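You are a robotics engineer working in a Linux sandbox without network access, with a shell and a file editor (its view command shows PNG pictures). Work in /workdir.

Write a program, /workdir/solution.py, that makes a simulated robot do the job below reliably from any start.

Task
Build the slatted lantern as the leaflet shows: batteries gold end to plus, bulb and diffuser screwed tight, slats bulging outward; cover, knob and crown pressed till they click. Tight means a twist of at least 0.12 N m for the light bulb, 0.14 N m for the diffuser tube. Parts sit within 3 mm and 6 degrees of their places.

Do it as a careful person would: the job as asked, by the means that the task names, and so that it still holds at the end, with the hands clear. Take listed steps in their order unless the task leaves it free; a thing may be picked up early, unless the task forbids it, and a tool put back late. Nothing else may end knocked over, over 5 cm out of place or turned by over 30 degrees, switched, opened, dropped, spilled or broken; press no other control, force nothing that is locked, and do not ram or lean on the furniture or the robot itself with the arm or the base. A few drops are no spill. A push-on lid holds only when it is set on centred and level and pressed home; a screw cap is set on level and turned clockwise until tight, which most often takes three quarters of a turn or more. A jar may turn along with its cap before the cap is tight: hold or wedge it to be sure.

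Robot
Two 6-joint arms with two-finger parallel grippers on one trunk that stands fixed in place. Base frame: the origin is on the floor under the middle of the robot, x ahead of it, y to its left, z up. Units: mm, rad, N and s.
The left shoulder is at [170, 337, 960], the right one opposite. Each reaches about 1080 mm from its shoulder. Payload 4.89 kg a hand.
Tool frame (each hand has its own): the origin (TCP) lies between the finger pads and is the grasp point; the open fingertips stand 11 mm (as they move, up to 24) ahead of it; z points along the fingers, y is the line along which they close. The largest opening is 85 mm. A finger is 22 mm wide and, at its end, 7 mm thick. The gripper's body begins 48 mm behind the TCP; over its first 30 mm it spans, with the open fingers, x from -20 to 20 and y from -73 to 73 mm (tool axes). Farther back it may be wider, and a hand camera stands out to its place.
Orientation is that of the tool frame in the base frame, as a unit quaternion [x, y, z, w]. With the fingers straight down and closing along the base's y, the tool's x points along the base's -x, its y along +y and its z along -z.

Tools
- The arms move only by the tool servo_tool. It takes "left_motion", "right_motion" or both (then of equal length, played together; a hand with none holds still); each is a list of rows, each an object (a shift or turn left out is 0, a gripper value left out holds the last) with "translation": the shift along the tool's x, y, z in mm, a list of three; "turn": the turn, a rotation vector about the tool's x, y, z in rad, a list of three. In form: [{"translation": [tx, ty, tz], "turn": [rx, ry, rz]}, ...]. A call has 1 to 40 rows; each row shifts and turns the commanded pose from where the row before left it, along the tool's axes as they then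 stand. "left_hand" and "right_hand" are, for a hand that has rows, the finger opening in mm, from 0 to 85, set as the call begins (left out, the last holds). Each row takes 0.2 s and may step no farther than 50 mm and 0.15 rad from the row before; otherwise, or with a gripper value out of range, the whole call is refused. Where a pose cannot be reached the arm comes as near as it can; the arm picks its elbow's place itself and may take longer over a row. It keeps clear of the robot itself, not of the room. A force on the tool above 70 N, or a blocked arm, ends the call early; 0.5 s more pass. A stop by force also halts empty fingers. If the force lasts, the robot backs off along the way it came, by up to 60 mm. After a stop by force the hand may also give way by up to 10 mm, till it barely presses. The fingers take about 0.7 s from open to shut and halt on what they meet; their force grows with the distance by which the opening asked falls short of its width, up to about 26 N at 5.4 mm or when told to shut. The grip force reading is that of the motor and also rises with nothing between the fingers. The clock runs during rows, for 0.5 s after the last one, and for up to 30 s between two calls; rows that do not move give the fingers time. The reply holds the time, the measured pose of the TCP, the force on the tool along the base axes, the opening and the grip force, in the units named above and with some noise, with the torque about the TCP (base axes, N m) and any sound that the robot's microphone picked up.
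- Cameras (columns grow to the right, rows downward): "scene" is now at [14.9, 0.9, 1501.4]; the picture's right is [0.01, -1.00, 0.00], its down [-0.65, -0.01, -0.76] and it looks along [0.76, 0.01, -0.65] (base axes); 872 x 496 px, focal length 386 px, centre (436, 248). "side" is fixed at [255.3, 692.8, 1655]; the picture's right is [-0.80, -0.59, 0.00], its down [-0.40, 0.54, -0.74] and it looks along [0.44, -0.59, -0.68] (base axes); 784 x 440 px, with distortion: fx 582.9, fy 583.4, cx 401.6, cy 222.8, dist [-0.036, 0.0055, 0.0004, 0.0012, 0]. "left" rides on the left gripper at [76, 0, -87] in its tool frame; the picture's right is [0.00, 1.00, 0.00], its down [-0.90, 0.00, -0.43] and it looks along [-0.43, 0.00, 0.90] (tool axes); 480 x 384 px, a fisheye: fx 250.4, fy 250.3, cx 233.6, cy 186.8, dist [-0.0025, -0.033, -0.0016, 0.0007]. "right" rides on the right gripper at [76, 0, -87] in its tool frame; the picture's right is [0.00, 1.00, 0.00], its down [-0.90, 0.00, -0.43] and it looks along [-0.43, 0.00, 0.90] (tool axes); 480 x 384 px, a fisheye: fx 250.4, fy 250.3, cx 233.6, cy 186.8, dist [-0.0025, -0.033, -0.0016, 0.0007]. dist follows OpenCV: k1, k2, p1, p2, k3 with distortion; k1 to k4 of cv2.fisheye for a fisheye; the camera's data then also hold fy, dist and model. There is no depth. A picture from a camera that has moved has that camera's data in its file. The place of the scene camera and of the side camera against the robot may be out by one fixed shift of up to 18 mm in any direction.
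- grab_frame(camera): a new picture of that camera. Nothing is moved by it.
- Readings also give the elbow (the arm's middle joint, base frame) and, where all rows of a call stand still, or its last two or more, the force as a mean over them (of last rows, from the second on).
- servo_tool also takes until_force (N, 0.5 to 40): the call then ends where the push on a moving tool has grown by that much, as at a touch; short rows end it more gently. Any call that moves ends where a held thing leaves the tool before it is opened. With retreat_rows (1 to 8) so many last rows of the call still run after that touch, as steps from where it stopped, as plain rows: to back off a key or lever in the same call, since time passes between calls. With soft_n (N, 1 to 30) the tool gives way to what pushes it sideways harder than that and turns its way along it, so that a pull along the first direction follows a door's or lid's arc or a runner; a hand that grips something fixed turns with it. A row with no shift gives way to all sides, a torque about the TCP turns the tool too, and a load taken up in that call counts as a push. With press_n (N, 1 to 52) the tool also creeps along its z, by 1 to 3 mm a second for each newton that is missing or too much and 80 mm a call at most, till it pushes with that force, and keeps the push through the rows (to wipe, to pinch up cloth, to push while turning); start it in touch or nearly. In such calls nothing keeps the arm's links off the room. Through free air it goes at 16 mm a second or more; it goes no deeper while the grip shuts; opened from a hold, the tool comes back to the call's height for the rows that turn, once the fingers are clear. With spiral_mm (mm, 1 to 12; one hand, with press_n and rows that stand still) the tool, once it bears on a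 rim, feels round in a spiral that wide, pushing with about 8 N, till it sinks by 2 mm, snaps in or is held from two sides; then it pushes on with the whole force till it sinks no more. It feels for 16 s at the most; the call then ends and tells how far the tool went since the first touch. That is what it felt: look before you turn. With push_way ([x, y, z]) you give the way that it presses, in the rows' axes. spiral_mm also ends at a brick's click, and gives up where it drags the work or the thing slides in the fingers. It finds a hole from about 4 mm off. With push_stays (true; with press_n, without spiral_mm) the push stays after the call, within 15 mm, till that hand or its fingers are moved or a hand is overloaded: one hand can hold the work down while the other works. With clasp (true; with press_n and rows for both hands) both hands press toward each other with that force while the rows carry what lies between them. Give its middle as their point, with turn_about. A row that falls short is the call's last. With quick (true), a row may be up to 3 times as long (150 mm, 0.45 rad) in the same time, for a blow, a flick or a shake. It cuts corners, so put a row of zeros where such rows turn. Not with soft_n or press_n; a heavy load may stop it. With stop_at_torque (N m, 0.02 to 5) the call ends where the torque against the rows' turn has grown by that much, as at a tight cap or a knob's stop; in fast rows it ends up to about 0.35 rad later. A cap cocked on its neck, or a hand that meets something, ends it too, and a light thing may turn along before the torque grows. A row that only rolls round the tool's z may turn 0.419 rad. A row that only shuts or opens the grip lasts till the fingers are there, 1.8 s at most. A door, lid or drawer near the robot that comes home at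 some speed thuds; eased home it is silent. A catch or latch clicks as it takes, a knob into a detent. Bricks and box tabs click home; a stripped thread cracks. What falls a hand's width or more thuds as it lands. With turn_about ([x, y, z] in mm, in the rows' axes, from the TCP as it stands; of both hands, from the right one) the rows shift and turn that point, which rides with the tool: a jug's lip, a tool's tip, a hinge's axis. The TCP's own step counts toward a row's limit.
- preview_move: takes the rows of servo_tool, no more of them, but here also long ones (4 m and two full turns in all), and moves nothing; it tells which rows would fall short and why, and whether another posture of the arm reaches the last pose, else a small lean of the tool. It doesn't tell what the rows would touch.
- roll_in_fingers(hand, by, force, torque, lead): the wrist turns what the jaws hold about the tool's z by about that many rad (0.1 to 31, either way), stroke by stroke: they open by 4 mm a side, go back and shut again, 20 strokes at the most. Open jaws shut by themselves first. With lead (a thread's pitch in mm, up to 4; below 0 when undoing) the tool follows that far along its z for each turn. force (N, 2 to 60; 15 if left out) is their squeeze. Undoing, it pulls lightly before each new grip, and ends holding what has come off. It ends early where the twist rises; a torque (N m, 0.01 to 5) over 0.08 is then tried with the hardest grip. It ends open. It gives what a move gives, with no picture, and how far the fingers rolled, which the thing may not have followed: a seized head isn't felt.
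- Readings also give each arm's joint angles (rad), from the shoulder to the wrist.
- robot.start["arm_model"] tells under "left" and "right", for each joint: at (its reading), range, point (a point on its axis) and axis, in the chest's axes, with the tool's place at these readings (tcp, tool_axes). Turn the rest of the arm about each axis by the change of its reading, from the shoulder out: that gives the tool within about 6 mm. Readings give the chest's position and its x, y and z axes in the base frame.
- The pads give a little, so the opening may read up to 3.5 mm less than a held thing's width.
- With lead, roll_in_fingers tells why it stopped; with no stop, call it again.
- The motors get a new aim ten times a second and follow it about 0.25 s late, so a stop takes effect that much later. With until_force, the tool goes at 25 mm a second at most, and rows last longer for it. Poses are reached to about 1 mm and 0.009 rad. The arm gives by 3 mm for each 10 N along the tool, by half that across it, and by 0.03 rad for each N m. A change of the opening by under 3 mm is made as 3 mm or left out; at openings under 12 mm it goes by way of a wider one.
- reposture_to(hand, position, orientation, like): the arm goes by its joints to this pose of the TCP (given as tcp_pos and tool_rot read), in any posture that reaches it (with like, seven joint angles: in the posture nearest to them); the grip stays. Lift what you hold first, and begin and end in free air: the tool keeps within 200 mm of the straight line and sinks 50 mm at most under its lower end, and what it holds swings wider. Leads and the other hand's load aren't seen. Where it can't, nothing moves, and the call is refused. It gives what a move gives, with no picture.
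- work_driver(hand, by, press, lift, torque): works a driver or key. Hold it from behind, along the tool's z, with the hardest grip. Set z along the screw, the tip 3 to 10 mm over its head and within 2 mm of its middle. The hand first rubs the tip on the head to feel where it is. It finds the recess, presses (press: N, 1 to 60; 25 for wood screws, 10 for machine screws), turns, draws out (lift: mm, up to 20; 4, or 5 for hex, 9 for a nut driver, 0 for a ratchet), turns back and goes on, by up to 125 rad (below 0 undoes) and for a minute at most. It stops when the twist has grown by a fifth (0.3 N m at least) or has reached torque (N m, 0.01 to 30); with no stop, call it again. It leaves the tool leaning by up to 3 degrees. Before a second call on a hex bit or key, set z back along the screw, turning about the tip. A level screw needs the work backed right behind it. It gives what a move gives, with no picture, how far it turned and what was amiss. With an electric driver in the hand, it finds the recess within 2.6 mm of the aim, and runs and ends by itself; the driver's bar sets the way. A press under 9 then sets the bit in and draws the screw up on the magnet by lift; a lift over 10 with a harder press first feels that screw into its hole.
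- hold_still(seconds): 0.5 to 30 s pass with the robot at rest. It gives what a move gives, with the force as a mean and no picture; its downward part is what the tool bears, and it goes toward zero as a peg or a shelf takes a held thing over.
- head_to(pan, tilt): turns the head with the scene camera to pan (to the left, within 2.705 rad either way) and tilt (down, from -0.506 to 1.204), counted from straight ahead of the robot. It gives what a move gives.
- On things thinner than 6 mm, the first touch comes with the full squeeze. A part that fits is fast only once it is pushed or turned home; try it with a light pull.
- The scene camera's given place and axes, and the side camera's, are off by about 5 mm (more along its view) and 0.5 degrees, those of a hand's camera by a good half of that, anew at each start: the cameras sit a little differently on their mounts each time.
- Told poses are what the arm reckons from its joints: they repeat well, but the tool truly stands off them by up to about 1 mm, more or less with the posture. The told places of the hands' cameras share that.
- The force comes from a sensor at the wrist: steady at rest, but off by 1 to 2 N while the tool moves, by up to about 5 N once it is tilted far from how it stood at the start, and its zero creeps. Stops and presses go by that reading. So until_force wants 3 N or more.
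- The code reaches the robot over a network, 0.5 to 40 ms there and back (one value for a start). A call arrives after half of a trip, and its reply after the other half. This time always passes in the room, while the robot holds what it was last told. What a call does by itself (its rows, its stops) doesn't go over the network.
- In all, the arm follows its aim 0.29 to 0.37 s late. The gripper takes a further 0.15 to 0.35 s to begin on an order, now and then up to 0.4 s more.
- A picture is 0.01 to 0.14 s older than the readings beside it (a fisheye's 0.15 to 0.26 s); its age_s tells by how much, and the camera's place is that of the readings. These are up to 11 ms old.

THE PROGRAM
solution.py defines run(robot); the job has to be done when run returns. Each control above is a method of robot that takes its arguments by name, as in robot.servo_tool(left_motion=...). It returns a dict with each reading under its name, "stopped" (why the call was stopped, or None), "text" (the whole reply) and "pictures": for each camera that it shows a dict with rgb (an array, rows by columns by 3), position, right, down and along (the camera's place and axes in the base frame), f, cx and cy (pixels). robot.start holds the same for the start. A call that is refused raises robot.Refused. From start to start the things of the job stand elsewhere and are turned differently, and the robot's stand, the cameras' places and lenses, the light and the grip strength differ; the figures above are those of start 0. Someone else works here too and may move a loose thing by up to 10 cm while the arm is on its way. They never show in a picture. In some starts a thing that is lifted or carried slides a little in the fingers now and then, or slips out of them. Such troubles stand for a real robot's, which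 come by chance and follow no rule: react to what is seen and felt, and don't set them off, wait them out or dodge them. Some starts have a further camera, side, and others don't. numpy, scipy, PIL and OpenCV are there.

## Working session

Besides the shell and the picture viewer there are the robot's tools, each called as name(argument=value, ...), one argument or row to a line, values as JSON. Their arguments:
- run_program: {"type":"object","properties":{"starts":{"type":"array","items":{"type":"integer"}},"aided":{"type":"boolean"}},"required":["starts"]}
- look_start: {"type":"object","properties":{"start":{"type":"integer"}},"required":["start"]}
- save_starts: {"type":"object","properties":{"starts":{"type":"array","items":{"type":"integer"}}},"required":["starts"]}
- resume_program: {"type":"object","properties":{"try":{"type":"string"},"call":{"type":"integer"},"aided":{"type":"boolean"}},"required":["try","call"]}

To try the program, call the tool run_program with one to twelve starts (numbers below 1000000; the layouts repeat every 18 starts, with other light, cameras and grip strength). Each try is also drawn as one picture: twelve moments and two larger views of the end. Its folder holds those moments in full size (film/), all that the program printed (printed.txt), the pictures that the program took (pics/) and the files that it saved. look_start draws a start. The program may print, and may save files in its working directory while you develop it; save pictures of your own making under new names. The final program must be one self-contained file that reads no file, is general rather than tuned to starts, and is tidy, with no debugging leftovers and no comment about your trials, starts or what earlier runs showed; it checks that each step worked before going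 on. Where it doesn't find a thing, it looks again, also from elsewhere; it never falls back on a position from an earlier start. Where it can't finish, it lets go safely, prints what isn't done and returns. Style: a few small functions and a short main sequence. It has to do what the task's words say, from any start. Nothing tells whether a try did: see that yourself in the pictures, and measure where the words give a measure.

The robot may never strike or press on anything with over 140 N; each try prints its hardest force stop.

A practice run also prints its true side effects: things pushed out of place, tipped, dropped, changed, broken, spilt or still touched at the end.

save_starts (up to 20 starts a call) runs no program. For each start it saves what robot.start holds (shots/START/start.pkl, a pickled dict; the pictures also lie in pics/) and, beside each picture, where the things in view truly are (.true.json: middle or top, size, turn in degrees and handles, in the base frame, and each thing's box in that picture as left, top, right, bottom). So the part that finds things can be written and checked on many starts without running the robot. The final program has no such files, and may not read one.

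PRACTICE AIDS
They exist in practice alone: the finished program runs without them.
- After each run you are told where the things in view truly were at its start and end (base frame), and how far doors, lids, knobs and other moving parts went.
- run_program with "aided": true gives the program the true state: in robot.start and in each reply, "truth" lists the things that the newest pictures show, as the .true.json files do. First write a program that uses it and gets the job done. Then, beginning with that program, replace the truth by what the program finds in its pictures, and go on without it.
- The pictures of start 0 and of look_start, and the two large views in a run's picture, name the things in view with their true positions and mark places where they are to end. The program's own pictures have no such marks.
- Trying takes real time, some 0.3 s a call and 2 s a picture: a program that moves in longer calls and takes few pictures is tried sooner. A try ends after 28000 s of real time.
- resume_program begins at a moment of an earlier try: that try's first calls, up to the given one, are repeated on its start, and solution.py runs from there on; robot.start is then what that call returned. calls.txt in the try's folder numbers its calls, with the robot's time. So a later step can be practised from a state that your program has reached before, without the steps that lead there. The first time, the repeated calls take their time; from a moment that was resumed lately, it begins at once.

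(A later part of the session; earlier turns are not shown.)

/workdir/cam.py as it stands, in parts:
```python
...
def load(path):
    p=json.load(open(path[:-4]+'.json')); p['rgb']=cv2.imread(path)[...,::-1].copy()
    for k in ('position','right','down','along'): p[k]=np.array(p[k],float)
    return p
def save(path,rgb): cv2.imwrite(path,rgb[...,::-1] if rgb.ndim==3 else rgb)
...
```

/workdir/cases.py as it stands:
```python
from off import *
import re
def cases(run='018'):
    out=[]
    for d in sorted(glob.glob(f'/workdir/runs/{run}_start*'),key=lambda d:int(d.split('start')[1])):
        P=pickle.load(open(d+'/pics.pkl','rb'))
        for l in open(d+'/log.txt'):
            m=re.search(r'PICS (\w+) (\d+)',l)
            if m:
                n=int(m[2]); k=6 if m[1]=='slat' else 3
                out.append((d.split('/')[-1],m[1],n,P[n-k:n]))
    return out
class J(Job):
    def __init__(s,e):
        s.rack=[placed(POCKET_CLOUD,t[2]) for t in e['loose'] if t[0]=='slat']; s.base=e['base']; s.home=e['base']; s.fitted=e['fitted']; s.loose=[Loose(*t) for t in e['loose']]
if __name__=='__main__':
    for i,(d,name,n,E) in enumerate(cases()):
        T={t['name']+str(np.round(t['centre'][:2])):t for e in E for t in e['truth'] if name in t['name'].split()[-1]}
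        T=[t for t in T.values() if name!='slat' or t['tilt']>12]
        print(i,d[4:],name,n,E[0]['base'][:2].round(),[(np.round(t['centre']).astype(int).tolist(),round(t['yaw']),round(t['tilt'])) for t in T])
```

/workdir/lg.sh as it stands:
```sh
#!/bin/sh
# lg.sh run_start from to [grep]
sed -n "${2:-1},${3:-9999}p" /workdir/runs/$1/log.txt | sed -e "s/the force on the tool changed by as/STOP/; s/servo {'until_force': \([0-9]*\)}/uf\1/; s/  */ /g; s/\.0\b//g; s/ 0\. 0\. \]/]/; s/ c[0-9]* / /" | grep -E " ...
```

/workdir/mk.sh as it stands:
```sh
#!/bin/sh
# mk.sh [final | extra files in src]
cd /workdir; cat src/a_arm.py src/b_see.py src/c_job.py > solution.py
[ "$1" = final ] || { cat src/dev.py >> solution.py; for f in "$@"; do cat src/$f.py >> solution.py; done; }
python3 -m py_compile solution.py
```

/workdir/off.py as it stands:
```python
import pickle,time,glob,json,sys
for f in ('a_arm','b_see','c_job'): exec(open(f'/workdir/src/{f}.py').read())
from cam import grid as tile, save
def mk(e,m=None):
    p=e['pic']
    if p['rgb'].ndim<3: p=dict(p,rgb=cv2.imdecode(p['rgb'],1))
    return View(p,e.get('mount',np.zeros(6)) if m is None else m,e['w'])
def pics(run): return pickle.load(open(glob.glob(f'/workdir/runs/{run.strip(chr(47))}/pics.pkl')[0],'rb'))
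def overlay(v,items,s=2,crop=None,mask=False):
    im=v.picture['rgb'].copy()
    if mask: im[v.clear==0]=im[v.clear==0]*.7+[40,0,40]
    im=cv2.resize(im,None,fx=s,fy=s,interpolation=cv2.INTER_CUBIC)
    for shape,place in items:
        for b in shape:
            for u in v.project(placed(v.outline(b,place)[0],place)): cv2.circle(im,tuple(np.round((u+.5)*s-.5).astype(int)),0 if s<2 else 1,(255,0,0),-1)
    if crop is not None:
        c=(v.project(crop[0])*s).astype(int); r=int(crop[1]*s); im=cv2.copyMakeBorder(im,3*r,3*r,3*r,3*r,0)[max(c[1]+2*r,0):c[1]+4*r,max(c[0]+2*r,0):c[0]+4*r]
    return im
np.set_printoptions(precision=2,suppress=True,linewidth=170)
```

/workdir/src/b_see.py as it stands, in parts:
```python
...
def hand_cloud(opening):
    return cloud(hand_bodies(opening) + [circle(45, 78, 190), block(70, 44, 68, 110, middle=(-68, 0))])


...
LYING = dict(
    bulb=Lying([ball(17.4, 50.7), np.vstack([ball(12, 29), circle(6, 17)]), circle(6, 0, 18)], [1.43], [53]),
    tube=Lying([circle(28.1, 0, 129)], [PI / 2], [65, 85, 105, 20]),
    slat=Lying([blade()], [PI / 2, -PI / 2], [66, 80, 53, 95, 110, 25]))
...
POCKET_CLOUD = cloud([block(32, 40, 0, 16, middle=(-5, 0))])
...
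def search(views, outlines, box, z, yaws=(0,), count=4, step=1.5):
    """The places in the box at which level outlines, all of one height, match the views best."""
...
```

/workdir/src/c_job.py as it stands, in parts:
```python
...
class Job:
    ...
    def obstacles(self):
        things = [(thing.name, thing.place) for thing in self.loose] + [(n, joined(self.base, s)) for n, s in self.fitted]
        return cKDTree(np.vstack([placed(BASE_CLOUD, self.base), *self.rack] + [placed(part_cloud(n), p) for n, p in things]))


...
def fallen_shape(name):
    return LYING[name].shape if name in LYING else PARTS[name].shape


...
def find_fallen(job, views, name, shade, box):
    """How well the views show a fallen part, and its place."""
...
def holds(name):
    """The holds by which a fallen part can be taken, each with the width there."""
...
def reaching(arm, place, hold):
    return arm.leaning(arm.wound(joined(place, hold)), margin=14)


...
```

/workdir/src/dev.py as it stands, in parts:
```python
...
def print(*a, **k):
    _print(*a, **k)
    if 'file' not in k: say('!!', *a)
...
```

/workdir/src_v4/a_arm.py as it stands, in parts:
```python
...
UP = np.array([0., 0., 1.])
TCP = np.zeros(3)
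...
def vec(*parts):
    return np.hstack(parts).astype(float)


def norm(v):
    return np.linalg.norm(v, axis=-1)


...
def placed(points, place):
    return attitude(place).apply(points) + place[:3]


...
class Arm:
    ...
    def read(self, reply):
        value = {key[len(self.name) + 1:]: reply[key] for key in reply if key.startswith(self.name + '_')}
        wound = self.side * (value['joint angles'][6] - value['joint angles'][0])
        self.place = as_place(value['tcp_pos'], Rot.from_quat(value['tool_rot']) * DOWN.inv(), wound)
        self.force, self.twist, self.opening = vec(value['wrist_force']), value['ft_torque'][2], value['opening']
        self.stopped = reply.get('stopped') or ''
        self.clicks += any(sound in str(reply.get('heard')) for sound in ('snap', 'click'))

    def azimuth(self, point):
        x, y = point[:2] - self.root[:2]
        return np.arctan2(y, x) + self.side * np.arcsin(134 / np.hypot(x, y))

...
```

run_program(
  starts=[0,1,2,4,5,6,9,11,13,14],
  aided=true,
)

```text
start 0: the program ran to its end; ended at 596 s after 336 calls; force stops 0; side effects: none; picture: runs/021_start0/film.png
truly, at the start (base frame, mm): lantern base middle [834.0, 59.0, 773.0], turned -91.0 degrees; pale slat middle [860.0, 382.0, 816.0], turned 180.0 degrees; dark slat middle [860.0, 253.0, 816.0], turned 180.0 degrees; pale slat middle [860.0, 341.0, 816.0], turned 180.0 degrees; dark slat middle [860.0, 209.0, 816.0], turned 180.0 degrees; pale slat middle [860.0, 297.0, 816.0], turned 180.0 degrees; dark slat middle [760.0, 383.0, 816.0], turned 180.0 degrees; pale slat middle [760.0, 295.0, 816.0], turned 180.0 degrees; dark slat middle [760.0, 341.0, 816.0], turned 180.0 degrees; pale slat middle [760.0, 209.0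, 816.0], turned 180.0 degrees; dark slat middle [760.0, 251.0, 816.0], turned 180.0 degrees; reflector ring middle [797.0, -131.0, 750.0], turned -89.0 degrees; lantern battery middle [784.0, -315.0, 751.0], turned -89.0 degrees; lantern battery middle [734.0, -316.0, 751.0], turned -89.0 degrees; battery cover middle [739.0, -219.0, 754.0], turned -89.0 degrees; dimmer knob middle [734.0, -132.0, 752.0], turned -89.0 degrees
truly, at the end (base frame, mm): lantern base middle [768.0, 60.0, 773.0], turned -93.0 degrees; pale slat middle [860.0, 384.0, 815.0], turned 180.0 degrees; dark slat middle [860.0, 252.0, 815.0], turned 180.0 degrees; pale slat middle [860.0, 340.0, 815.0], turned 180.0 degrees; dark slat middle [845.0, 155.0, 748.0], turned -90.0 degrees; pale slat middle [860.0, 296.0, 815.0], turned 180.0 degrees; dark slat middle [760.0, 384.0, 815.0], turned 180.0 degrees; pale slat middle [760.0, 296.0, 815.0], turned 180.0 degrees; dark slat middle [760.0, 340.0, 815.0], turned 180.0 degrees; pale slat middle [760.0, 213.0, 815.0], turned 180.0 degrees; dark slat middle [754.0, 252.0, 815.0], turned 180.0 degrees; reflector ring middle [796.0, 58.0, 794.0], turned -94.0 degrees; lantern battery middle [784.0, -315.0, 751.0], turned -89.0 degrees; lantern battery middle [734.0, -316.0, 751.0], turned -89.0 degrees; battery cover middle [739.0, -219.0, 754.0], turned -89.0 degrees; dimmer knob middle [734.0, -132.0, 752.0], turned -89.0 degrees
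fit_slat: the slat slipped out of the fingers
fit_slat: there is no room to grip the fallen slat
fit_slat: the left arm cannot reach [794.  -5. 753.]
fit_slat: the slat slipped out of the fingers
fit_slat: there is no room to grip the fallen slat
fit_slat: there is no room to grip the fallen slat
fit_slat: the slat slipped out of the fingers
fit_slat: there is no room to grip the fallen slat
fit_slat: there is no room to grip the fallen slat

start 1: the program ran to its end; ended at 1227 s after 715 calls; force stops 0; side effects: none; picture: runs/021_start1/film.png
truly, at the start (base frame, mm): lantern base middle [730.0, -42.0, 773.0], turned -94.0 degrees; pale slat middle [779.0, 277.0, 816.0], turned 180.0 degrees; dark slat middle [779.0, 147.0, 816.0], turned -180.0 degrees; pale slat middle [779.0, 235.0, 816.0], turned -180.0 degrees; dark slat middle [779.0, 103.0, 816.0], turned -180.0 degrees; pale slat middle [779.0, 191.0, 816.0], turned -180.0 degrees; dark slat middle [679.0, 277.0, 816.0], turned 180.0 degrees; pale slat middle [679.0, 189.0, 816.0], turned 180.0 degrees; dark slat middle [679.0, 235.0, 816.0], turned -180.0 degrees; pale slat middle [679.0, 103.0, 816.0], turned -180.0 degrees; dark slat middle [679.0, 145.0, 816.0], turned 180.0 degrees; reflector ring middle [693.0, -230.0, 750.0], turned -90.0 degrees; lantern battery middle [679.0, -414.0, 751.0], turned -90.0 degrees; lantern battery middle [629.0, -414.0, 751.0], turned -90.0 degrees; battery cover middle [674.0, -304.0, 754.0], turned 38.0 degrees; dimmer knob middle [630.0, -230.0, 752.0], turned -90.0 degrees
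truly, at the end (base frame, mm): lantern base middle [725.0, -43.0, 773.0], turned -92.0 degrees; pale slat middle [775.0, 281.0, 815.0], turned -178.0 degrees; dark slat middle [778.0, 161.0, 815.0], turned -178.0 degrees; pale slat middle [777.0, 237.0, 815.0], turned -178.0 degrees; dark slat middle [704.0, -5.0, 831.0], turned 142.0 degrees; pale slat middle [778.0, 193.0, 815.0], turned -178.0 degrees; dark slat middle [675.0, 284.0, 815.0], turned -178.0 degrees; pale slat middle [677.0, 196.0, 815.0], turned -178.0 degrees; dark slat middle [676.0, 236.0, 815.0], turned -178.0 degrees; pale slat middle [680.0, 104.0, 815.0], turned -178.0 degrees; dark slat middle [679.0, 148.0, 815.0], turned -178.0 degrees; reflector ring middle [753.0, -44.0, 794.0], turned -91.0 degrees; lantern battery middle [655.0, -11.0, 768.0], turned -92.0 degrees; lantern battery middle [637.0, -10.0, 768.0], turned -92.0 degrees; battery cover middle [709.0, -143.0, 760.0], turned -2.0 degrees; dimmer knob middle [616.0, -135.0, 753.0], turned -177.0 degrees
fit_battery: the battery slipped out of the fingers
fit_battery: the battery slipped out of the fingers
fit_battery: the battery is not where it was seen
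fit_cap: the knob slipped out of the fingers
fit_cap: there is no room to grip the fallen knob
fit_cap: there is no room to grip the fallen knob
fit_cap: the cover slipped out of the fingers
fit_cap: there is no room to grip the fallen cover
fit_cap: there is no room to grip the fallen cover
fit_slat: the slat slipped out of the fingers
fit_slat: the fallen slat cannot be gripped

start 2: the program ran to its end; ended at 871 s after 482 calls; force stops 1, the hardest at 70 N; side effects: none; picture: runs/021_start2/film.png
truly, at the start (base frame, mm): lantern base middle [746.0, -5.0, 773.0], turned -87.0 degrees; pale slat middle [771.0, 317.0, 816.0], turned 175.0 degrees; dark slat middle [759.0, 188.0, 816.0], turned 175.0 degrees; pale slat middle [767.0, 276.0, 816.0], turned 175.0 degrees; dark slat middle [755.0, 144.0, 816.0], turned 175.0 degrees; pale slat middle [763.0, 232.0, 816.0], turned 175.0 degrees; dark slat middle [672.0, 326.0, 816.0], turned 175.0 degrees; pale slat middle [664.0, 238.0, 816.0], turned 175.0 degrees; dark slat middle [668.0, 285.0, 816.0], turned 175.0 degrees; pale slat middle [656.0, 153.0, 816.0], turned 175.0 degrees; dark slat middle [660.0, 195.0, 816.0], turned 175.0 degrees; reflector ring middle [693.0, -180.0, 750.0], turned -90.0 degrees; lantern battery middle [679.0, -364.0, 751.0], turned -90.0 degrees; lantern battery middle [629.0, -364.0, 751.0], turned -90.0 degrees; battery cover middle [624.0, -246.0, 754.0], turned -88.0 degrees; dimmer knob middle [630.0, -180.0, 752.0], turned -90.0 degrees
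truly, at the end (base frame, mm): lantern base middle [746.0, -5.0, 773.0], turned -89.0 degrees; pale slat middle [770.0, 317.0, 815.0], turned 175.0 degrees; dark slat middle [780.0, 338.0, 758.0], turned 72.0 degrees; pale slat middle [766.0, 273.0, 815.0], turned 175.0 degrees; dark slat middle [724.0, -42.0, 831.0], turned -143.0 degrees; pale slat middle [762.0, 230.0, 815.0], turned 175.0 degrees; dark slat middle [670.0, 320.0, 815.0], turned 175.0 degrees; pale slat middle [663.0, 238.0, 815.0], turned 175.0 degrees; dark slat middle [667.0, 282.0, 815.0], turned 175.0 degrees; pale slat middle [824.0, 34.0, 831.0], turned 37.0 degrees; dark slat middle [659.0, 200.0, 815.0], turned 175.0 degrees; reflector ring middle [774.0, -5.0, 794.0], turned -91.0 degrees; lantern battery middle [679.0, -364.0, 751.0], turned -90.0 degrees; lantern battery middle [629.0, -364.0, 751.0], turned -90.0 degrees; battery cover middle [624.0, -246.0, 754.0], turned -88.0 degrees; dimmer knob middle [630.0, -180.0, 752.0], turned -90.0 degrees
fit_slat: the slat slipped out of the fingers
fit_slat: the slat slipped out of the fingers
fit_slat: the fingers met something on the way to the slat
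fit_slat: the left hand was stopped: stopped in row 10 (left hand): the force on the tool passed its limit at 70 N (the readings are from after the stop); the commanded pose is now the measured one
fit_slat: the slat slipped out of the fingers
fit_slat: there is no room to grip the fallen slat

start 4: the program ran to its end; ended at 1195 s after 663 calls; force stops 0; side effects: sl slat on the floor; picture: runs/021_start4/film.png
truly, at the start (base frame, mm): lantern base middle [844.0, 10.0, 773.0], turned -86.0 degrees; pale slat middle [879.0, 327.0, 816.0], turned 180.0 degrees; dark slat middle [879.0, 197.0, 816.0], turned -180.0 degrees; pale slat middle [879.0, 285.0, 816.0], turned -180.0 degrees; dark slat middle [879.0, 153.0, 816.0], turned -180.0 degrees; pale slat middle [879.0, 241.0, 816.0], turned -180.0 degrees; dark slat middle [779.0, 327.0, 816.0], turned 180.0 degrees; pale slat middle [779.0, 239.0, 816.0], turned 180.0 degrees; dark slat middle [779.0, 285.0, 816.0], turned -180.0 degrees; pale slat middle [779.0, 153.0, 816.0], turned -180.0 degrees; dark slat middle [779.0, 195.0, 816.0], turned 180.0 degrees; reflector ring middle [795.0, -188.0, 750.0], turned -90.0 degrees; lantern battery middle [782.0, -372.0, 751.0], turned -90.0 degrees; lantern battery middle [732.0, -372.0, 751.0], turned -90.0 degrees; battery cover middle [772.0, -278.0, 754.0], turned 146.0 degrees; dimmer knob middle [732.0, -188.0, 752.0], turned -90.0 degrees
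truly, at the end (base frame, mm): lantern base middle [764.0, 17.0, 773.0], turned -94.0 degrees; pale slat middle [879.0, 328.0, 815.0], turned 180.0 degrees; dark slat middle [879.0, 196.0, 815.0], turned -180.0 degrees; pale slat middle [879.0, 284.0, 815.0], turned -180.0 degrees; dark slat middle [879.0, 152.0, 815.0], turned -180.0 degrees; pale slat middle [879.0, 240.0, 815.0], turned -180.0 degrees; dark slat middle [779.0, 328.0, 815.0], turned 180.0 degrees; pale slat middle [779.0, 240.0, 815.0], turned 180.0 degrees; dark slat middle [779.0, 284.0, 815.0], turned -180.0 degrees; pale slat middle [524.0, -379.0, 2.0], turned 161.0 degrees; dark slat middle [779.0, 196.0, 815.0], turned 180.0 degrees; lantern battery middle [694.0, 50.0, 768.0], turned -94.0 degrees; lantern battery middle [676.0, 52.0, 768.0], turned -94.0 degrees; battery cover middle [685.0, 50.0, 770.0], turned 86.0 degrees; dimmer knob middle [680.0, -27.0, 769.0], turned -3.0 degrees; light bulb middle [862.0, -187.0, 779.0], turned -90.0 degrees
fit_battery: the battery slipped out of the fingers
fit_battery: the battery slipped out of the fingers
fit_cap: the knob slipped out of the fingers
fit_cap: the cover slipped out of the fingers
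fit_slat: the slat slipped out of the fingers
fit_slat: the left arm cannot reach [784. -58. 750.]
fit_slat: the left arm cannot reach [784. -54. 748.]

start 5: the program ran to its end; ended at 679 s after 366 calls; force stops 0; side effects: sl bulb on the floor; picture: runs/021_start5/film.png
truly, at the start (base frame, mm): lantern base middle [784.0, -6.0, 773.0], turned 90.0 degrees; pale slat middle [836.0, 327.0, 816.0], turned -175.0 degrees; dark slat middle [848.0, 198.0, 816.0], turned -175.0 degrees; pale slat middle [840.0, 286.0, 816.0], turned -175.0 degrees; dark slat middle [852.0, 155.0, 816.0], turned -175.0 degrees; pale slat middle [844.0, 242.0, 816.0], turned -175.0 degrees; dark slat middle [737.0, 318.0, 816.0], turned -175.0 degrees; pale slat middle [744.0, 231.0, 816.0], turned -175.0 degrees; dark slat middle [740.0, 277.0, 816.0], turned -175.0 degrees; pale slat middle [752.0, 146.0, 816.0], turned -175.0 degrees; dark slat middle [748.0, 187.0, 816.0], turned -175.0 degrees; reflector ring middle [793.0, -180.0, 750.0], turned -90.0 degrees; lantern battery middle [779.0, -364.0, 751.0], turned -90.0 degrees; lantern battery middle [729.0, -364.0, 751.0], turned -90.0 degrees; battery cover middle [735.0, -268.0, 754.0], turned -90.0 degrees; dimmer knob middle [730.0, -180.0, 752.0], turned -90.0 degrees
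truly, at the end (base frame, mm): lantern base middle [784.0, -6.0, 773.0], turned 90.0 degrees; pale slat middle [836.0, 328.0, 815.0], turned -175.0 degrees; dark slat middle [848.0, 197.0, 815.0], turned -175.0 degrees; pale slat middle [840.0, 284.0, 815.0], turned -175.0 degrees; dark slat middle [693.0, -5.0, 832.0], turned -180.0 degrees; pale slat middle [844.0, 240.0, 815.0], turned -175.0 degrees; dark slat middle [737.0, 319.0, 815.0], turned -175.0 degrees; pale slat middle [745.0, 232.0, 815.0], turned -175.0 degrees; dark slat middle [741.0, 275.0, 815.0], turned -175.0 degrees; pale slat middle [752.0, 144.0, 815.0], turned -175.0 degrees; dark slat middle [748.0, 188.0, 815.0], turned -175.0 degrees; reflector ring middle [756.0, -7.0, 794.0], turned -91.0 degrees; lantern battery middle [779.0, -366.0, 751.0], turned -90.0 degrees; lantern battery middle [729.0, -366.0, 751.0], turned -90.0 degrees; battery cover middle [735.0, -270.0, 754.0], turned -90.0 degrees; dimmer knob middle [730.0, -182.0, 752.0], turned -90.0 degrees
fit_ring: the ring slipped out of the fingers
fit_bulb: the bulb slipped out of the fingers
fit_bulb: the fingers did not close on the bulb
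fit_bulb: the bulb slipped out of the fingers
fit_tube: the tube slipped out of the fingers
fit_slat: the slat slipped out of the fingers

start 6: the program ran to its end; ended at 782 s after 441 calls; force stops 0; side effects: none; picture: runs/021_start6/film.png
truly, at the start (base frame, mm): lantern base middle [875.0, 3.0, 773.0], turned -86.0 degrees; pale slat middle [909.0, 329.0, 816.0], turned 175.0 degrees; dark slat middle [899.0, 200.0, 816.0], turned 176.0 degrees; pale slat middle [906.0, 288.0, 816.0], turned 176.0 degrees; dark slat middle [896.0, 157.0, 816.0], turned 176.0 degrees; pale slat middle [903.0, 244.0, 816.0], turned 176.0 degrees; dark slat middle [810.0, 337.0, 816.0], turned 175.0 degrees; pale slat middle [803.0, 250.0, 816.0], turned 175.0 degrees; dark slat middle [806.0, 296.0, 816.0], turned 176.0 degrees; pale slat middle [796.0, 164.0, 816.0], turned 176.0 degrees; dark slat middle [799.0, 206.0, 816.0], turned 175.0 degrees; reflector ring middle [843.0, -180.0, 750.0], turned -90.0 degrees; lantern battery middle [829.0, -364.0, 751.0], turned -90.0 degrees; lantern battery middle [779.0, -364.0, 751.0], turned -90.0 degrees; battery cover middle [785.0, -268.0, 754.0], turned -90.0 degrees; dimmer knob middle [780.0, -180.0, 752.0], turned -90.0 degrees
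truly, at the end (base frame, mm): lantern base middle [761.0, 5.0, 772.0], turned -89.0 degrees; pale slat middle [910.0, 335.0, 815.0], turned 175.0 degrees; dark slat middle [898.0, 196.0, 816.0], turned 175.0 degrees; pale slat middle [906.0, 291.0, 815.0], turned 175.0 degrees; dark slat middle [770.0, -55.0, 831.0], turned -107.0 degrees; pale slat middle [903.0, 247.0, 815.0], turned 175.0 degrees; dark slat middle [810.0, 342.0, 815.0], turned 175.0 degrees; pale slat middle [803.0, 255.0, 815.0], turned 175.0 degrees; dark slat middle [807.0, 300.0, 815.0], turned 175.0 degrees; pale slat middle [796.0, 168.0, 815.0], turned 175.0 degrees; dark slat middle [799.0, 212.0, 815.0], turned 175.0 degrees; reflector ring middle [789.0, 6.0, 793.0], turned -88.0 degrees; lantern battery middle [829.0, -364.0, 751.0], turned -90.0 degrees; lantern battery middle [779.0, -364.0, 751.0], turned -90.0 degrees; battery cover middle [785.0, -268.0, 754.0], turned -90.0 degrees; dimmer knob middle [780.0, -180.0, 752.0], turned -90.0 degrees
fit_ring: the ring slipped out of the fingers
fit_bulb: the bulb slipped out of the fingers
fit_bulb: there is no room to grip the fallen bulb
fit_bulb: there is no room to grip the fallen bulb
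fit_tube: the tube slipped out of the fingers
fit_slat: the slat slipped out of the fingers

start 9: the program ran to its end; ended at 839 s after 472 calls; force stops 0; side effects: none; picture: runs/021_start9/film.png
truly, at the start (base frame, mm): lantern base middle [818.0, -2.0, 773.0], turned -91.0 degrees; pale slat middle [874.0, 356.0, 816.0], turned -179.0 degrees; dark slat middle [877.0, 226.0, 816.0], turned -179.0 degrees; pale slat middle [875.0, 314.0, 816.0], turned -179.0 degrees; dark slat middle [878.0, 182.0, 816.0], turned -179.0 degrees; pale slat middle [876.0, 270.0, 816.0], turned -179.0 degrees; dark slat middle [774.0, 353.0, 816.0], turned -179.0 degrees; pale slat middle [776.0, 265.0, 816.0], turned -179.0 degrees; dark slat middle [775.0, 312.0, 816.0], turned -179.0 degrees; pale slat middle [778.0, 180.0, 816.0], turned -179.0 degrees; dark slat middle [777.0, 221.0, 816.0], turned -179.0 degrees; reflector ring middle [793.0, -180.0, 750.0], turned -90.0 degrees; lantern battery middle [779.0, -364.0, 751.0], turned -90.0 degrees; lantern battery middle [729.0, -364.0, 751.0], turned -90.0 degrees; battery cover middle [749.0, -265.0, 754.0], turned -54.0 degrees; dimmer knob middle [730.0, -180.0, 752.0], turned -90.0 degrees
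truly, at the end (base frame, mm): lantern base middle [757.0, 9.0, 773.0], turned -86.0 degrees; pale slat middle [874.0, 334.0, 815.0], turned -176.0 degrees; dark slat middle [883.0, 208.0, 815.0], turned -176.0 degrees; pale slat middle [877.0, 290.0, 815.0], turned -176.0 degrees; dark slat middle [762.0, 69.0, 831.0], turned 112.0 degrees; pale slat middle [880.0, 246.0, 815.0], turned -176.0 degrees; dark slat middle [774.0, 327.0, 815.0], turned -176.0 degrees; pale slat middle [781.0, 237.0, 816.0], turned -176.0 degrees; dark slat middle [778.0, 279.0, 815.0], turned -176.0 degrees; pale slat middle [825.0, 103.0, 762.0], turned -147.0 degrees; dark slat middle [833.0, 51.0, 831.0], turned 40.0 degrees; reflector ring middle [785.0, 10.0, 794.0], turned -91.0 degrees; lantern battery middle [779.0, -364.0, 751.0], turned -90.0 degrees; lantern battery middle [729.0, -364.0, 751.0], turned -90.0 degrees; battery cover middle [749.0, -265.0, 754.0], turned -54.0 degrees; dimmer knob middle [730.0, -180.0, 752.0], turned -90.0 degrees
fit_slat: the slat slipped out of the fingers
fit_slat: there is no room to grip the fallen slat
fit_slat: the slat is not where it was seen
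fit_slat: the slat slipped out of the fingers
fit_slat: the slat slipped out of the fingers

start 11: the program ran to its end; ended at 630 s after 344 calls; force stops 1, the hardest at 70 N; side effects: sl slat on the floor; picture: runs/021_start11/film.png
truly, at the start (base frame, mm): lantern base middle [737.0, 47.0, 773.0], turned -92.0 degrees; pale slat middle [752.0, 401.0, 816.0], turned -177.0 degrees; dark slat middle [758.0, 271.0, 816.0], turned -177.0 degrees; pale slat middle [754.0, 359.0, 816.0], turned -177.0 degrees; dark slat middle [760.0, 227.0, 816.0], turned -177.0 degrees; pale slat middle [756.0, 315.0, 816.0], turned -177.0 degrees; dark slat middle [652.0, 396.0, 816.0], turned -177.0 degrees; pale slat middle [657.0, 308.0, 816.0], turned -177.0 degrees; dark slat middle [654.0, 355.0, 816.0], turned -177.0 degrees; pale slat middle [661.0, 223.0, 816.0], turned -177.0 degrees; dark slat middle [659.0, 264.0, 816.0], turned -177.0 degrees; reflector ring middle [693.0, -130.0, 750.0], turned -90.0 degrees; lantern battery middle [679.0, -314.0, 751.0], turned -90.0 degrees; lantern battery middle [629.0, -314.0, 751.0], turned -90.0 degrees; battery cover middle [662.0, -224.0, 754.0], turned -56.0 degrees; dimmer knob middle [630.0, -130.0, 752.0], turned -90.0 degrees
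truly, at the end (base frame, mm): lantern base middle [737.0, 48.0, 773.0], turned -93.0 degrees; pale slat middle [752.0, 402.0, 815.0], turned -177.0 degrees; dark slat middle [758.0, 270.0, 815.0], turned -177.0 degrees; pale slat middle [754.0, 358.0, 815.0], turned -177.0 degrees; dark slat middle [602.0, 18.0, 742.0], turned -174.0 degrees; pale slat middle [684.0, 8.0, 772.0], turned -178.0 degrees; dark slat middle [653.0, 397.0, 815.0], turned -177.0 degrees; pale slat middle [657.0, 309.0, 815.0], turned -177.0 degrees; dark slat middle [655.0, 353.0, 815.0], turned -177.0 degrees; pale slat middle [328.0, 491.0, 2.0], turned -109.0 degrees; dark slat middle [659.0, 265.0, 815.0], turned -177.0 degrees; reflector ring middle [765.0, 46.0, 794.0], turned -90.0 degrees; lantern battery middle [679.0, -314.0, 751.0], turned -90.0 degrees; lantern battery middle [629.0, -314.0, 751.0], turned -90.0 degrees; battery cover middle [662.0, -224.0, 754.0], turned -56.0 degrees; dimmer knob middle [630.0, -130.0, 752.0], turned -90.0 degrees
fit_slat: the slat slipped out of the fingers
fit_slat: there is no room to grip the fallen slat
fit_slat: there is no room to grip the fallen slat
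fit_slat: the slat slipped out of the fingers
fit_slat: the fingers met something on the way to the slat
fit_slat: the left hand was stopped: stopped in row 10 (left hand): the force on the tool passed its limit at 70 N (the readings are from after the stop); the commanded pose is now the measured one
fit_slat: the slat slipped out of the fingers
fit_slat: there is no room to grip the fallen slat
fit_slat: there is no room to grip the fallen slat

start 13: the program ran to its end; ended at 762 s after 425 calls; force stops 0; side effects: none; picture: runs/021_start13/film.png
truly, at the start (base frame, mm): lantern base middle [898.0, -36.0, 773.0], turned -91.0 degrees; pale slat middle [896.0, 300.0, 816.0], turned -173.0 degrees; dark slat middle [911.0, 172.0, 816.0], turned -173.0 degrees; pale slat middle [901.0, 259.0, 816.0], turned -173.0 degrees; dark slat middle [917.0, 128.0, 816.0], turned -173.0 degrees; pale slat middle [906.0, 216.0, 816.0], turned -173.0 degrees; dark slat middle [796.0, 288.0, 816.0], turned -173.0 degrees; pale slat middle [807.0, 201.0, 816.0], turned -173.0 degrees; dark slat middle [801.0, 247.0, 816.0], turned -173.0 degrees; pale slat middle [817.0, 116.0, 816.0], turned -173.0 degrees; dark slat middle [812.0, 157.0, 816.0], turned -173.0 degrees; reflector ring middle [845.0, -224.0, 750.0], turned -90.0 degrees; lantern battery middle [830.0, -408.0, 751.0], turned -90.0 degrees; lantern battery middle [780.0, -408.0, 751.0], turned -90.0 degrees; battery cover middle [787.0, -311.0, 754.0], turned -90.0 degrees; dimmer knob middle [782.0, -223.0, 752.0], turned -90.0 degrees
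truly, at the end (base frame, mm): lantern base middle [745.0, -11.0, 772.0], turned -102.0 degrees; pale slat middle [896.0, 302.0, 815.0], turned -173.0 degrees; dark slat middle [911.0, 171.0, 815.0], turned -173.0 degrees; pale slat middle [901.0, 258.0, 815.0], turned -173.0 degrees; dark slat middle [917.0, 127.0, 815.0], turned -173.0 degrees; pale slat middle [906.0, 214.0, 815.0], turned -173.0 degrees; dark slat middle [796.0, 290.0, 815.0], turned -173.0 degrees; pale slat middle [807.0, 202.0, 815.0], turned -173.0 degrees; dark slat middle [802.0, 246.0, 815.0], turned -173.0 degrees; pale slat middle [814.0, 109.0, 815.0], turned -173.0 degrees; dark slat middle [812.0, 159.0, 815.0], turned -173.0 degrees; reflector ring middle [772.0, -16.0, 793.0], turned -117.0 degrees; lantern battery middle [830.0, -408.0, 751.0], turned -90.0 degrees; lantern battery middle [780.0, -408.0, 751.0], turned -90.0 degrees; battery cover middle [787.0, -311.0, 754.0], turned -90.0 degrees; dimmer knob middle [782.0, -223.0, 752.0], turned -90.0 degrees
fit_ring: the ring slipped out of the fingers
fit_bulb: the bulb slipped out of the fingers
fit_bulb: there is no room to grip the fallen bulb
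fit_bulb: there is no room to grip the fallen bulb
fit_tube: the tube slipped out of the fingers
fit_slat: the slat slipped out of the fingers
fit_slat: the slat is not where it was seen
fit_slat: the slat is not where it was seen

start 14: the program ran to its end; ended at 879 s after 484 calls; force stops 0; side effects: none; picture: runs/021_start14/film.png
truly, at the start (base frame, mm): lantern base middle [795.0, 40.0, 773.0], turned -90.0 degrees; pale slat middle [819.0, 397.0, 816.0], turned 177.0 degrees; dark slat middle [813.0, 267.0, 816.0], turned 177.0 degrees; pale slat middle [817.0, 355.0, 816.0], turned 177.0 degrees; dark slat middle [811.0, 223.0, 816.0], turned 177.0 degrees; pale slat middle [815.0, 311.0, 816.0], turned 177.0 degrees; dark slat middle [719.0, 401.0, 816.0], turned 177.0 degrees; pale slat middle [715.0, 313.0, 816.0], turned 177.0 degrees; dark slat middle [717.0, 360.0, 816.0], turned 177.0 degrees; pale slat middle [711.0, 228.0, 816.0], turned 177.0 degrees; dark slat middle [713.0, 269.0, 816.0], turned 177.0 degrees; reflector ring middle [743.0, -130.0, 750.0], turned -90.0 degrees; lantern battery middle [729.0, -314.0, 751.0], turned -90.0 degrees; lantern battery middle [679.0, -314.0, 751.0], turned -90.0 degrees; battery cover middle [704.0, -204.0, 754.0], turned 14.0 degrees; dimmer knob middle [680.0, -130.0, 752.0], turned -90.0 degrees
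truly, at the end (base frame, mm): lantern base middle [777.0, 38.0, 773.0], turned -89.0 degrees; pale slat middle [819.0, 398.0, 815.0], turned 177.0 degrees; dark slat middle [785.0, 98.0, 831.0], turned 110.0 degrees; pale slat middle [817.0, 354.0, 815.0], turned 177.0 degrees; dark slat middle [742.0, 38.0, 831.0], turned -179.0 degrees; pale slat middle [815.0, 310.0, 815.0], turned 177.0 degrees; dark slat middle [719.0, 403.0, 815.0], turned 177.0 degrees; pale slat middle [715.0, 315.0, 815.0], turned 177.0 degrees; dark slat middle [717.0, 359.0, 815.0], turned 177.0 degrees; pale slat middle [868.0, 40.0, 831.0], turned 1.0 degrees; dark slat middle [713.0, 271.0, 815.0], turned 177.0 degrees; reflector ring middle [805.0, 38.0, 794.0], turned -88.0 degrees; lantern battery middle [729.0, -314.0, 751.0], turned -90.0 degrees; lantern battery middle [679.0, -314.0, 751.0], turned -90.0 degrees; battery cover middle [704.0, -204.0, 754.0], turned 14.0 degrees; dimmer knob middle [680.0, -130.0, 752.0], turned -90.0 degrees
fit_ring: the ring is not where it was seen
fit_slat: the slat slipped out of the fingers
fit_slat: the slat slipped out of the fingers
fit_slat: the slat slipped out of the fingers
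```

```bash
cd /workdir && ./mk.sh; for s in 0 2 11; do echo "== $s"; ./lg.sh 021_start$s 1 999 'DROP|fallen|standing|closer|close |handed|held|!!|RETR|NOT|DONE fit_slat' | cut -c1-175; done
```

```text
== 0
[343s p31] DROPPED slat near [772.5 186. 945.5]
[344s p31] !! fit_slat: the slat slipped out of the fingers
[363s p37] fallen slat 0.6 [726.55 -11.25 744.45] tilt 91 true [757, 214, 815] y180 t6
[363s p37] standing 0
[363s p37] !! fit_slat: there is no room to grip the fallen slat
[391s p43] fallen slat 0.58 [749.66 -5.9 763.59] tilt 89 true [757, 214, 815] y180 t6
[391s p43] standing 0
[417s p45] closer [818.74 -18.17 757.34 4.17 -0.07 -1.57] moved [140.71 -5.56 0.36] 0.49
[417s p45] !! fit_slat: the left arm cannot reach [794. -5. 753.]
[417s p45] !! GAVE UP fit_slat did not work
[451s p47] DROPPED slat near [785.8 114.9 945.7]
[453s p47] !! fit_slat: the slat slipped out of the fingers
[472s p53] fallen slat 0.83 [841.98 154.71 753.16] tilt 93 true [845, 155, 748] y-90 t90
[472s p53] standing 0.37
[472s p53] !! fit_slat: there is no room to grip the fallen slat
[499s p59] fallen slat 0.8 [841.74 154.72 752.82] tilt 93 true [845, 155, 748] y-90 t90
[499s p59] standing 0.38
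[499s p59] !! fit_slat: there is no room to grip the fallen slat
[499s p59] !! GAVE UP fit_slat did not work
[533s p61] DROPPED slat near [798.1 197.3 945.2]
[534s p61] !! fit_slat: the slat slipped out of the fingers
[553s p67] fallen slat 0.79 [841.96 154.52 754.34] tilt 93 true [845, 155, 748] y-90 t90
[553s p67] standing 0.54
[553s p67] !! fit_slat: there is no room to grip the fallen slat
[580s p73] fallen slat 0.82 [841.49 154.93 752.95] tilt 92 true [845, 155, 748] y-90 t90
[580s p73] standing 0.5
[580s p73] !! fit_slat: there is no room to grip the fallen slat
[580s p73] !! GAVE UP fit_slat did not work
== 2
[308s p29] DROPPED slat near [744.6 111.9 945.6]
[310s p29] !! fit_slat: the slat slipped out of the fingers
[328s p35] fallen slat 0.26 [783.07 59.28 766.17] tilt 81 true [755, 148, 815] y175 t5
[328s p35] standing 0.52
[328s p35] RETRIEVED False
[411s p39] DONE fit_slat dark 3.7699111843077517
[440s p41] DROPPED slat near [712.1 54.7 946. ]
[441s p41] !! fit_slat: the slat slipped out of the fingers
[459s p47] fallen slat 0.65 [650.19 110.52 756.77] tilt 96 true [650, 113, 754] y124 t97
[459s p47] standing 0
[482s p49] closer [715.29 141.37 760.82 5.05 0.92 -1.41] moved [-0.14 0.02 0.66] 0.73
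[492s p49] close left hold [-10. 10. 66.] off [ 0.52 0.22 -5.73 6.28 -0. 0. ] w 31 32.3 hand [655. 109.3 771.1 0.6 0.3 0. ]
[522s p49] close right hold [10. 0. 23.] off [ 0.08 -0.07 -0.03 -0. -0. -0. ] w 5 5.1 hand [ 640.2 -0.4 1069.5 0. 0.8 0. ]
[526s p49] handed [-0.8 -3.3 0.1] true [591, 14, 1055] y90 t90
[548s p49] close left hold [ 0. 0. 129.] off [ 0.03 0.47 -0.46 0. -0. -0. ] w 4.8 4.8 hand [ 639.5 0.3 1070.5 -1.6 -0.8 -0. ]
[552s p49] handed [ 1.4 -1.8 -1.2] true [640, -32, 1022] y90 t45
[561s p50] close left hold [ 0. 0. 129.] off [-0.9 -4.72 -4.15 0.2 0.13 -0.01] w 4.8 4.8 hand [ 639.6 0.3 1070.3 -0. -0.8 -0. ]
[561s p50] !! fit_slat: the fingers met something on the way to the slat
[573s p50] !! fit_slat: the left hand was stopped: stopped in row 10 (left hand): the force on the tool passed its limit at 70 N (the readings are from after the stop); t
[573s p50] !! GAVE UP fit_slat did not work
[607s p52] DROPPED slat near [694.3 125.5 946.8]
[609s p52] !! fit_slat: the slat slipped out of the fingers
[627s p58] fallen slat 0.57 [606.68 213.7 753.6 ] tilt 98 true [607, 215, 753] y38 t97
[627s p58] standing 0
[647s p60] closer [641.35 151.21 761.42 3.84 -1.32 -1. ] moved [ 0.11 0.27 -1.38] 0.89
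[661s p60] close left hold [-9. 10. 95.] off [ 0.53 -0.2 -11.91 6.29 -0. -0. ] w 29.3 0 hand [591.5 235.3 776.3 -0.9 -0.1 -0. ]
[678s p62] closer [627.25 156.66 768.48 3.73 -1.2 -0.81] moved [-14.1 5.45 7.05] 0.42
[695s p64] closer [633.83 144.74 758.34 4.1 -1.22 -0.93] moved [ 6.58 -11.91 -10.13] 0.53
[695s p64] !! fit_slat: there is no room to grip the fallen slat
[717s p70] fallen slat 0.51 [599.6 205.11 751.91] tilt 97 true [600, 206, 752] y39 t96
[717s p70] standing 0
[741s p72] closer [635.43 142.82 759.66 3.68 -1.33 -1.05] moved [-0.22 -0.12 0.37] 0.86
[751s p72] close left hold [-9. 10. 95.] off [ 0.01 0.07 -7.36 0. -0. -0. ] w 29.3 30.4 hand [581.4 223.1 767.2 2.2 -0. -0.2]
[782s p72] close right hold [-10. 0. 51.] off [-0.01 0.22 0.42 0. 0. -0.01] w 5 4.8 hand [ 640.2 0.6 1069.1 0. 0.8 0. ]
[786s p72] handed [-0.9 -1.9 0.9] true [661, 0, 1070] y-91 t89
[805s p72] close left hold [ 0. 0. 129.] off [-0.17 0.09 0.91 -0. -0. 0.01] w 4.8 4.8 hand [ 640.3 -0.4 1068.9 1.6 -0.8 0. ]
[809s p72] handed [ 0.7 -2. -1.3] true [640, -48, 1036] y-90 t44
[815s p73] close left hold [ 0. 0. 129.] off [-0.37 -1.43 0.56 0.06 -0.03 -0.01] w 4.8 4.8 hand [ 640.5 0.7 1069.7 0. -0.8 0. ]
[815s p73] held spot [ 1.45 0. -128.43 0. 0. -0.01] true [629, -39, 1029] y-180 t45
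[820s p73] RETRIEVED True
[866s p75] DONE fit_slat pale 0.6283185307179586
== 11
[310s p29] DROPPED slat near [689.8 30.2 947.9]
[311s p29] !! fit_slat: the slat slipped out of the fingers
[329s p35] fallen slat 0.61 [603.36 17.88 742.73] tilt 91 true [602, 18, 742] y-174 t90
[329s p35] standing 0
[329s p35] !! fit_slat: there is no room to grip the fallen slat
[357s p41] fallen slat 0.56 [604.06 13.75 740.56] tilt 92 true [602, 18, 742] y-174 t90
[357s p41] standing 0
[357s p41] !! fit_slat: there is no room to grip the fallen slat
[357s p41] !! GAVE UP fit_slat did not work
[395s p43] DROPPED slat near [711.3 123.5 945.7]
[396s p43] !! fit_slat: the slat slipped out of the fingers
[414s p49] fallen slat 0.91 [682.11 143.99 766.85] tilt 74 true [681, 143, 766] y-176 t76
[414s p49] standing 0
[435s p51] closer [686.29 213.23 747.02 -0.02 1.29 0.1 ] moved [-1.1 0.4 1.44] 0.89
[449s p51] close left hold [-10. 10. 53.] off [ 0.49 0.01 0.46 -0. -0. -0. ] w 30.9 32 hand [680.9 164.2 772. 1.6 -0.3 0.1]
[482s p51] close right hold [10. 0. 9.] off [ 0.71 0.37 -0.83 -0. -0. -0. ] w 5 5.1 hand [ 638.4 -1.6 1070.1 0. 0.8 -0. ]
[486s p51] handed [2.3 0.6 2.3] true [602, 18, 742] y-174 t90
[510s p51] close left hold [ 0. 0. 129.] off [ 0.03 0.28 0.87 -0. 0. -0. ] w 4.8 4.7 hand [ 639.2 -0.9 1069.6 -1.6 -0.8 -0. ]
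[514s p51] handed [ 0.6 -0.2 -1.6] true [639, -33, 1023] y90 t44
[522s p52] close left hold [ 0. 0. 129.] off [ 1.68 -23.7 -3.73 -0.15 0.26 0.02] w 4.8 4.7 hand [ 638.7 -0.1 1069.9 -0. -0.8 0. ]
[522s p52] !! fit_slat: the fingers met something on the way to the slat
[534s p52] !! fit_slat: the left hand was stopped: stopped in row 10 (left hand): the force on the tool passed its limit at 70 N (the readings are from after the stop); t
[534s p52] !! GAVE UP fit_slat did not work
[567s p54] DROPPED slat near [693.3 33.7 946.9]
[568s p54] !! fit_slat: the slat slipped out of the fingers
[586s p60] fallen slat 0.89 [685.29 7.32 772.54] tilt 100 true [684, 8, 772] y-178 t99
[586s p60] standing 0
[586s p60] !! fit_slat: there is no room to grip the fallen slat
[613s p66] fallen slat 0.9 [684.99 7.88 773.8 ] tilt 100 true [684, 8, 772] y-178 t99
[613s p66] standing 0
[613s p66] !! fit_slat: there is no room to grip the fallen slat
[613s p66] !! GAVE UP fit_slat did not work
```

```bash
cd /workdir && cat > t26.py <<'E'
# 'no room' cases of a run: cache the found place
from cases import *
import sys
run=sys.argv[1]; out=[]
for d in sorted(glob.glob(f'/workdir/runs/{run}_start*'),key=lambda d:int(d.split('start')[1])):
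    L=open(d+'/log.txt').read().split('\n'); P=None; fresh=0
    for i,l in enumerate(L):
        if 'DROPPED' in l: fresh=1
        m=re.search(r'p(\d+)\]\s+fallen (\w+) ([\d.]+)',l)
        if m and fresh:
            fresh=0; P=P or pickle.load(open(d+'/pics.pkl','rb')); k=int(m[1]); E=P[k-3:k+1]; name=m[2]
            shade=[e['held'] for e in P[:k] if e['held']][-1][1] if 0 else None
            job=J(E[0]); V=[mk(e) for e in E]; x,y=placed((-28,0,0),job.base)[:2]; side=1 if name=='slat' else -1
            box=(x-240,x+260,*sorted(y+side*vec(-200,500)))
            s,p,shade=max((find_fallen(job,V,name,sh,box)+(sh,) for sh in (('pale','dark') if name=='slat' else ('',))),key=lambda r:r[0])
            first=[e for e in P if any(t[0]=='slat' for t in e['loose'])][0]
            out.append((d.split('/')[-1],k,name,shade,s,p,E,first['loose'],'no room' in L[i+2])); print(out[-1][:5],out[-1][-1],flush=True)
pickle.dump(out,open(f'NR{run}.pkl','wb'))
E
OMP_NUM_THREADS=1 timeout 570 python3 t26.py 021 | sed 's/np.float64//' | cut -c1-90
```

```text
('021_start0', 37, 'slat', 'pale', (0.5963728586467605)) True
('021_start0', 53, 'slat', 'dark', (0.8290909090909091)) True
('021_start0', 67, 'slat', 'dark', (0.7854545454545454)) True
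('021_start1', 27, 'battery', '', (0.85)) False
('021_start1', 41, 'battery', '', (0.9084967320261438)) False
('021_start1', 62, 'knob', '', (0.6648351648351648)) True
('021_start1', 76, 'cover', '', (0.640117994100295)) True
('021_start1', 102, 'slat', 'dark', (0.8148148148148149)) False
('021_start2', 35, 'slat', 'pale', (0.556269637246501)) False
('021_start2', 47, 'slat', 'dark', (0.6485470085470085)) False
('021_start2', 58, 'slat', 'pale', (0.5737259816207184)) False
('021_start4', 27, 'battery', '', (0.7109899328859061)) False
('021_start4', 41, 'battery', '', (0.8098159509202454)) False
('021_start4', 55, 'knob', '', (0.68115234375)) False
('021_start4', 67, 'cover', '', (0.7562862669245648)) False
('021_start4', 91, 'slat', 'pale', (0.5605929763960853)) False
('021_start5', 27, 'ring', '', (0.9471544715447154)) False
('021_start5', 41, 'bulb', '', (0.692)) False
('021_start5', 51, 'tube', '', (0.640926640926641)) False
('021_start5', 66, 'slat', 'pale', (0.5554049984944294)) False
('021_start6', 29, 'ring', '', (0.9425837320574163)) False
('021_start6', 43, 'bulb', '', (0.6382068452380952)) True
('021_start6', 57, 'tube', '', (0.9306569343065694)) False
('021_start6', 70, 'slat', 'pale', (0.5600522193211489)) False
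('021_start9', 37, 'slat', 'pale', (0.598330068103368)) False
('021_start9', 57, 'slat', 'pale', (0.607931163486719)) False
('021_start9', 69, 'slat', 'pale', (0.821350762527233)) False
('021_start11', 35, 'slat', 'dark', (0.607345935146765)) True
('021_start11', 49, 'slat', 'pale', (0.9052924791086351)) False
('021_start11', 60, 'slat', 'pale', (0.8859390363815143)) True
('021_start13', 29, 'ring', '', (0.9107142857142857)) False
('021_start13', 43, 'bulb', '', (0.5763239875389408)) True
('021_start13', 57, 'tube', '', (0.6421725239616614)) False
('021_start13', 72, 'slat', 'pale', (0.6595020470341807)) False
('021_start14', 44, 'slat', 'dark', (0.8097826086956522)) False
('021_start14', 57, 'slat', 'pale', (0.5462962962962963)) False
('021_start14', 69, 'slat', 'dark', (0.8991825613079019)) False
```

```bash
cd /workdir && cat > t27.py <<'E'
from cases import *
N=pickle.load(open('NR021.pkl','rb')); ims=[]
class A(Arm):
    def __init__(s,name): s.name,s.side,s.root=name,(1 if name=='left' else -1),vec(60,420 if name=='left' else -420,960)
for d,k,name,shade,s,p,E,first,nr in N:
    if not nr or (d,k) in (('021_start0',37),('021_start0',67)): continue
    job=J(E[0]); job.rack=[placed(POCKET_CLOUD,t[2]) for t in first if t[0]=='slat']; arm=A('left' if name=='slat' else 'right'); ob=job.obstacles(); R=[]
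    for hold,width in holds(name):
        with suppress(Trouble):
            hand,points=reaching(arm,p,hold),hand_cloud(round(width)+10)
            r=[]
            for lift in (45,14 if name in LYING else 6,5):
                q=ob.query(placed(points+lift*UP,hand))[0]; r.append((q.min(),(points[q<2.5]).mean(0) if (q<2.5).any() else TCP,(q<2.5).sum()))
            if norm(hand[4:])<.8: R.append((r[0][2]+r[1][2],hold[:4].round(),round(abs(hand[3]-arm.azimuth(hand)),1),r[0][1].round(),r[1][1].round(),round(r[0][0],1),round(r[1][0],1)))
    R.sort(key=lambda r:r[0]); print(d,k,name,p[:3])
    for r in R[:2]: print('    ',*r)
    mid=placed(np.vstack(fallen_shape(name)).mean(0),p)
    for e in E[1:3]: ims.append(overlay(mk(e),[(fallen_shape(name),p)],2,(mid,70)))
save('v/a.png',tile(ims,4))
E
python3 t27.py
```

```text
021_start0 53 slat [770.48 164.79 755.24]
     24 [-10.  10.  80.  -2.] 0.2 [0. 0. 0.] [  1. -25. -21.] 2.8 1.3
     32 [ -8.  10. 110.  -2.] 0.2 [-14.  72.  61.] [ -8. -22. -20.] 1.2 0.7
021_start1 62 knob [ 657.5  -134.12  746.22]
     25 [ 0.  0. 26.  2.] 0.9 [0. 0. 0.] [  6.  22. -17.] 22.9 0.3
     25 [ 0.  0. 26.  4.] 3.0 [0. 0. 0.] [  1. -21. -13.] 18.3 0.7
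021_start1 76 cover [958.61  -4.37 761.43]
021_start6 43 bulb [892.28 210.71 750.26]
     632 [-0. 10. 53.  2.] 1.2 [ 7. 17. 40.] [ 1. -1. 44.] 0.0 0.1
     798 [-0. 10. 53. -2.] 2.0 [-19. -18.  46.] [-23.  -5.  59.] 0.2 0.2
021_start11 35 slat [606.53  90.04 744.2 ]
     30 [-10.  10.  53.   2.] 2.1 [0. 0. 0.] [ -4. -25. -11.] 10.3 1.0
     33 [-10.  10.  53.  -2.] 1.1 [0. 0. 0.] [  1.  25. -12.] 9.0 0.9
021_start11 60 slat [685.93  77.2  790.84]
     14 [-10.  10.  53.  -2.] 1.1 [0. 0. 0.] [  5. -27. -21.] 15.8 0.6
     19 [-10.  10.  53.   2.] 2.0 [0. 0. 0.] [ -2.  27. -22.] 15.8 0.6
021_start13 43 bulb [685.59  21.46 755.66]
     17 [-3. 10. 53.  2.] 0.2 [0. 0. 0.] [  6.  23. -20.] 24.6 0.8
     18 [-3. 10. 53. -1.] 2.9 [0. 0. 0.] [ -6. -23. -20.] 24.6 0.6
```

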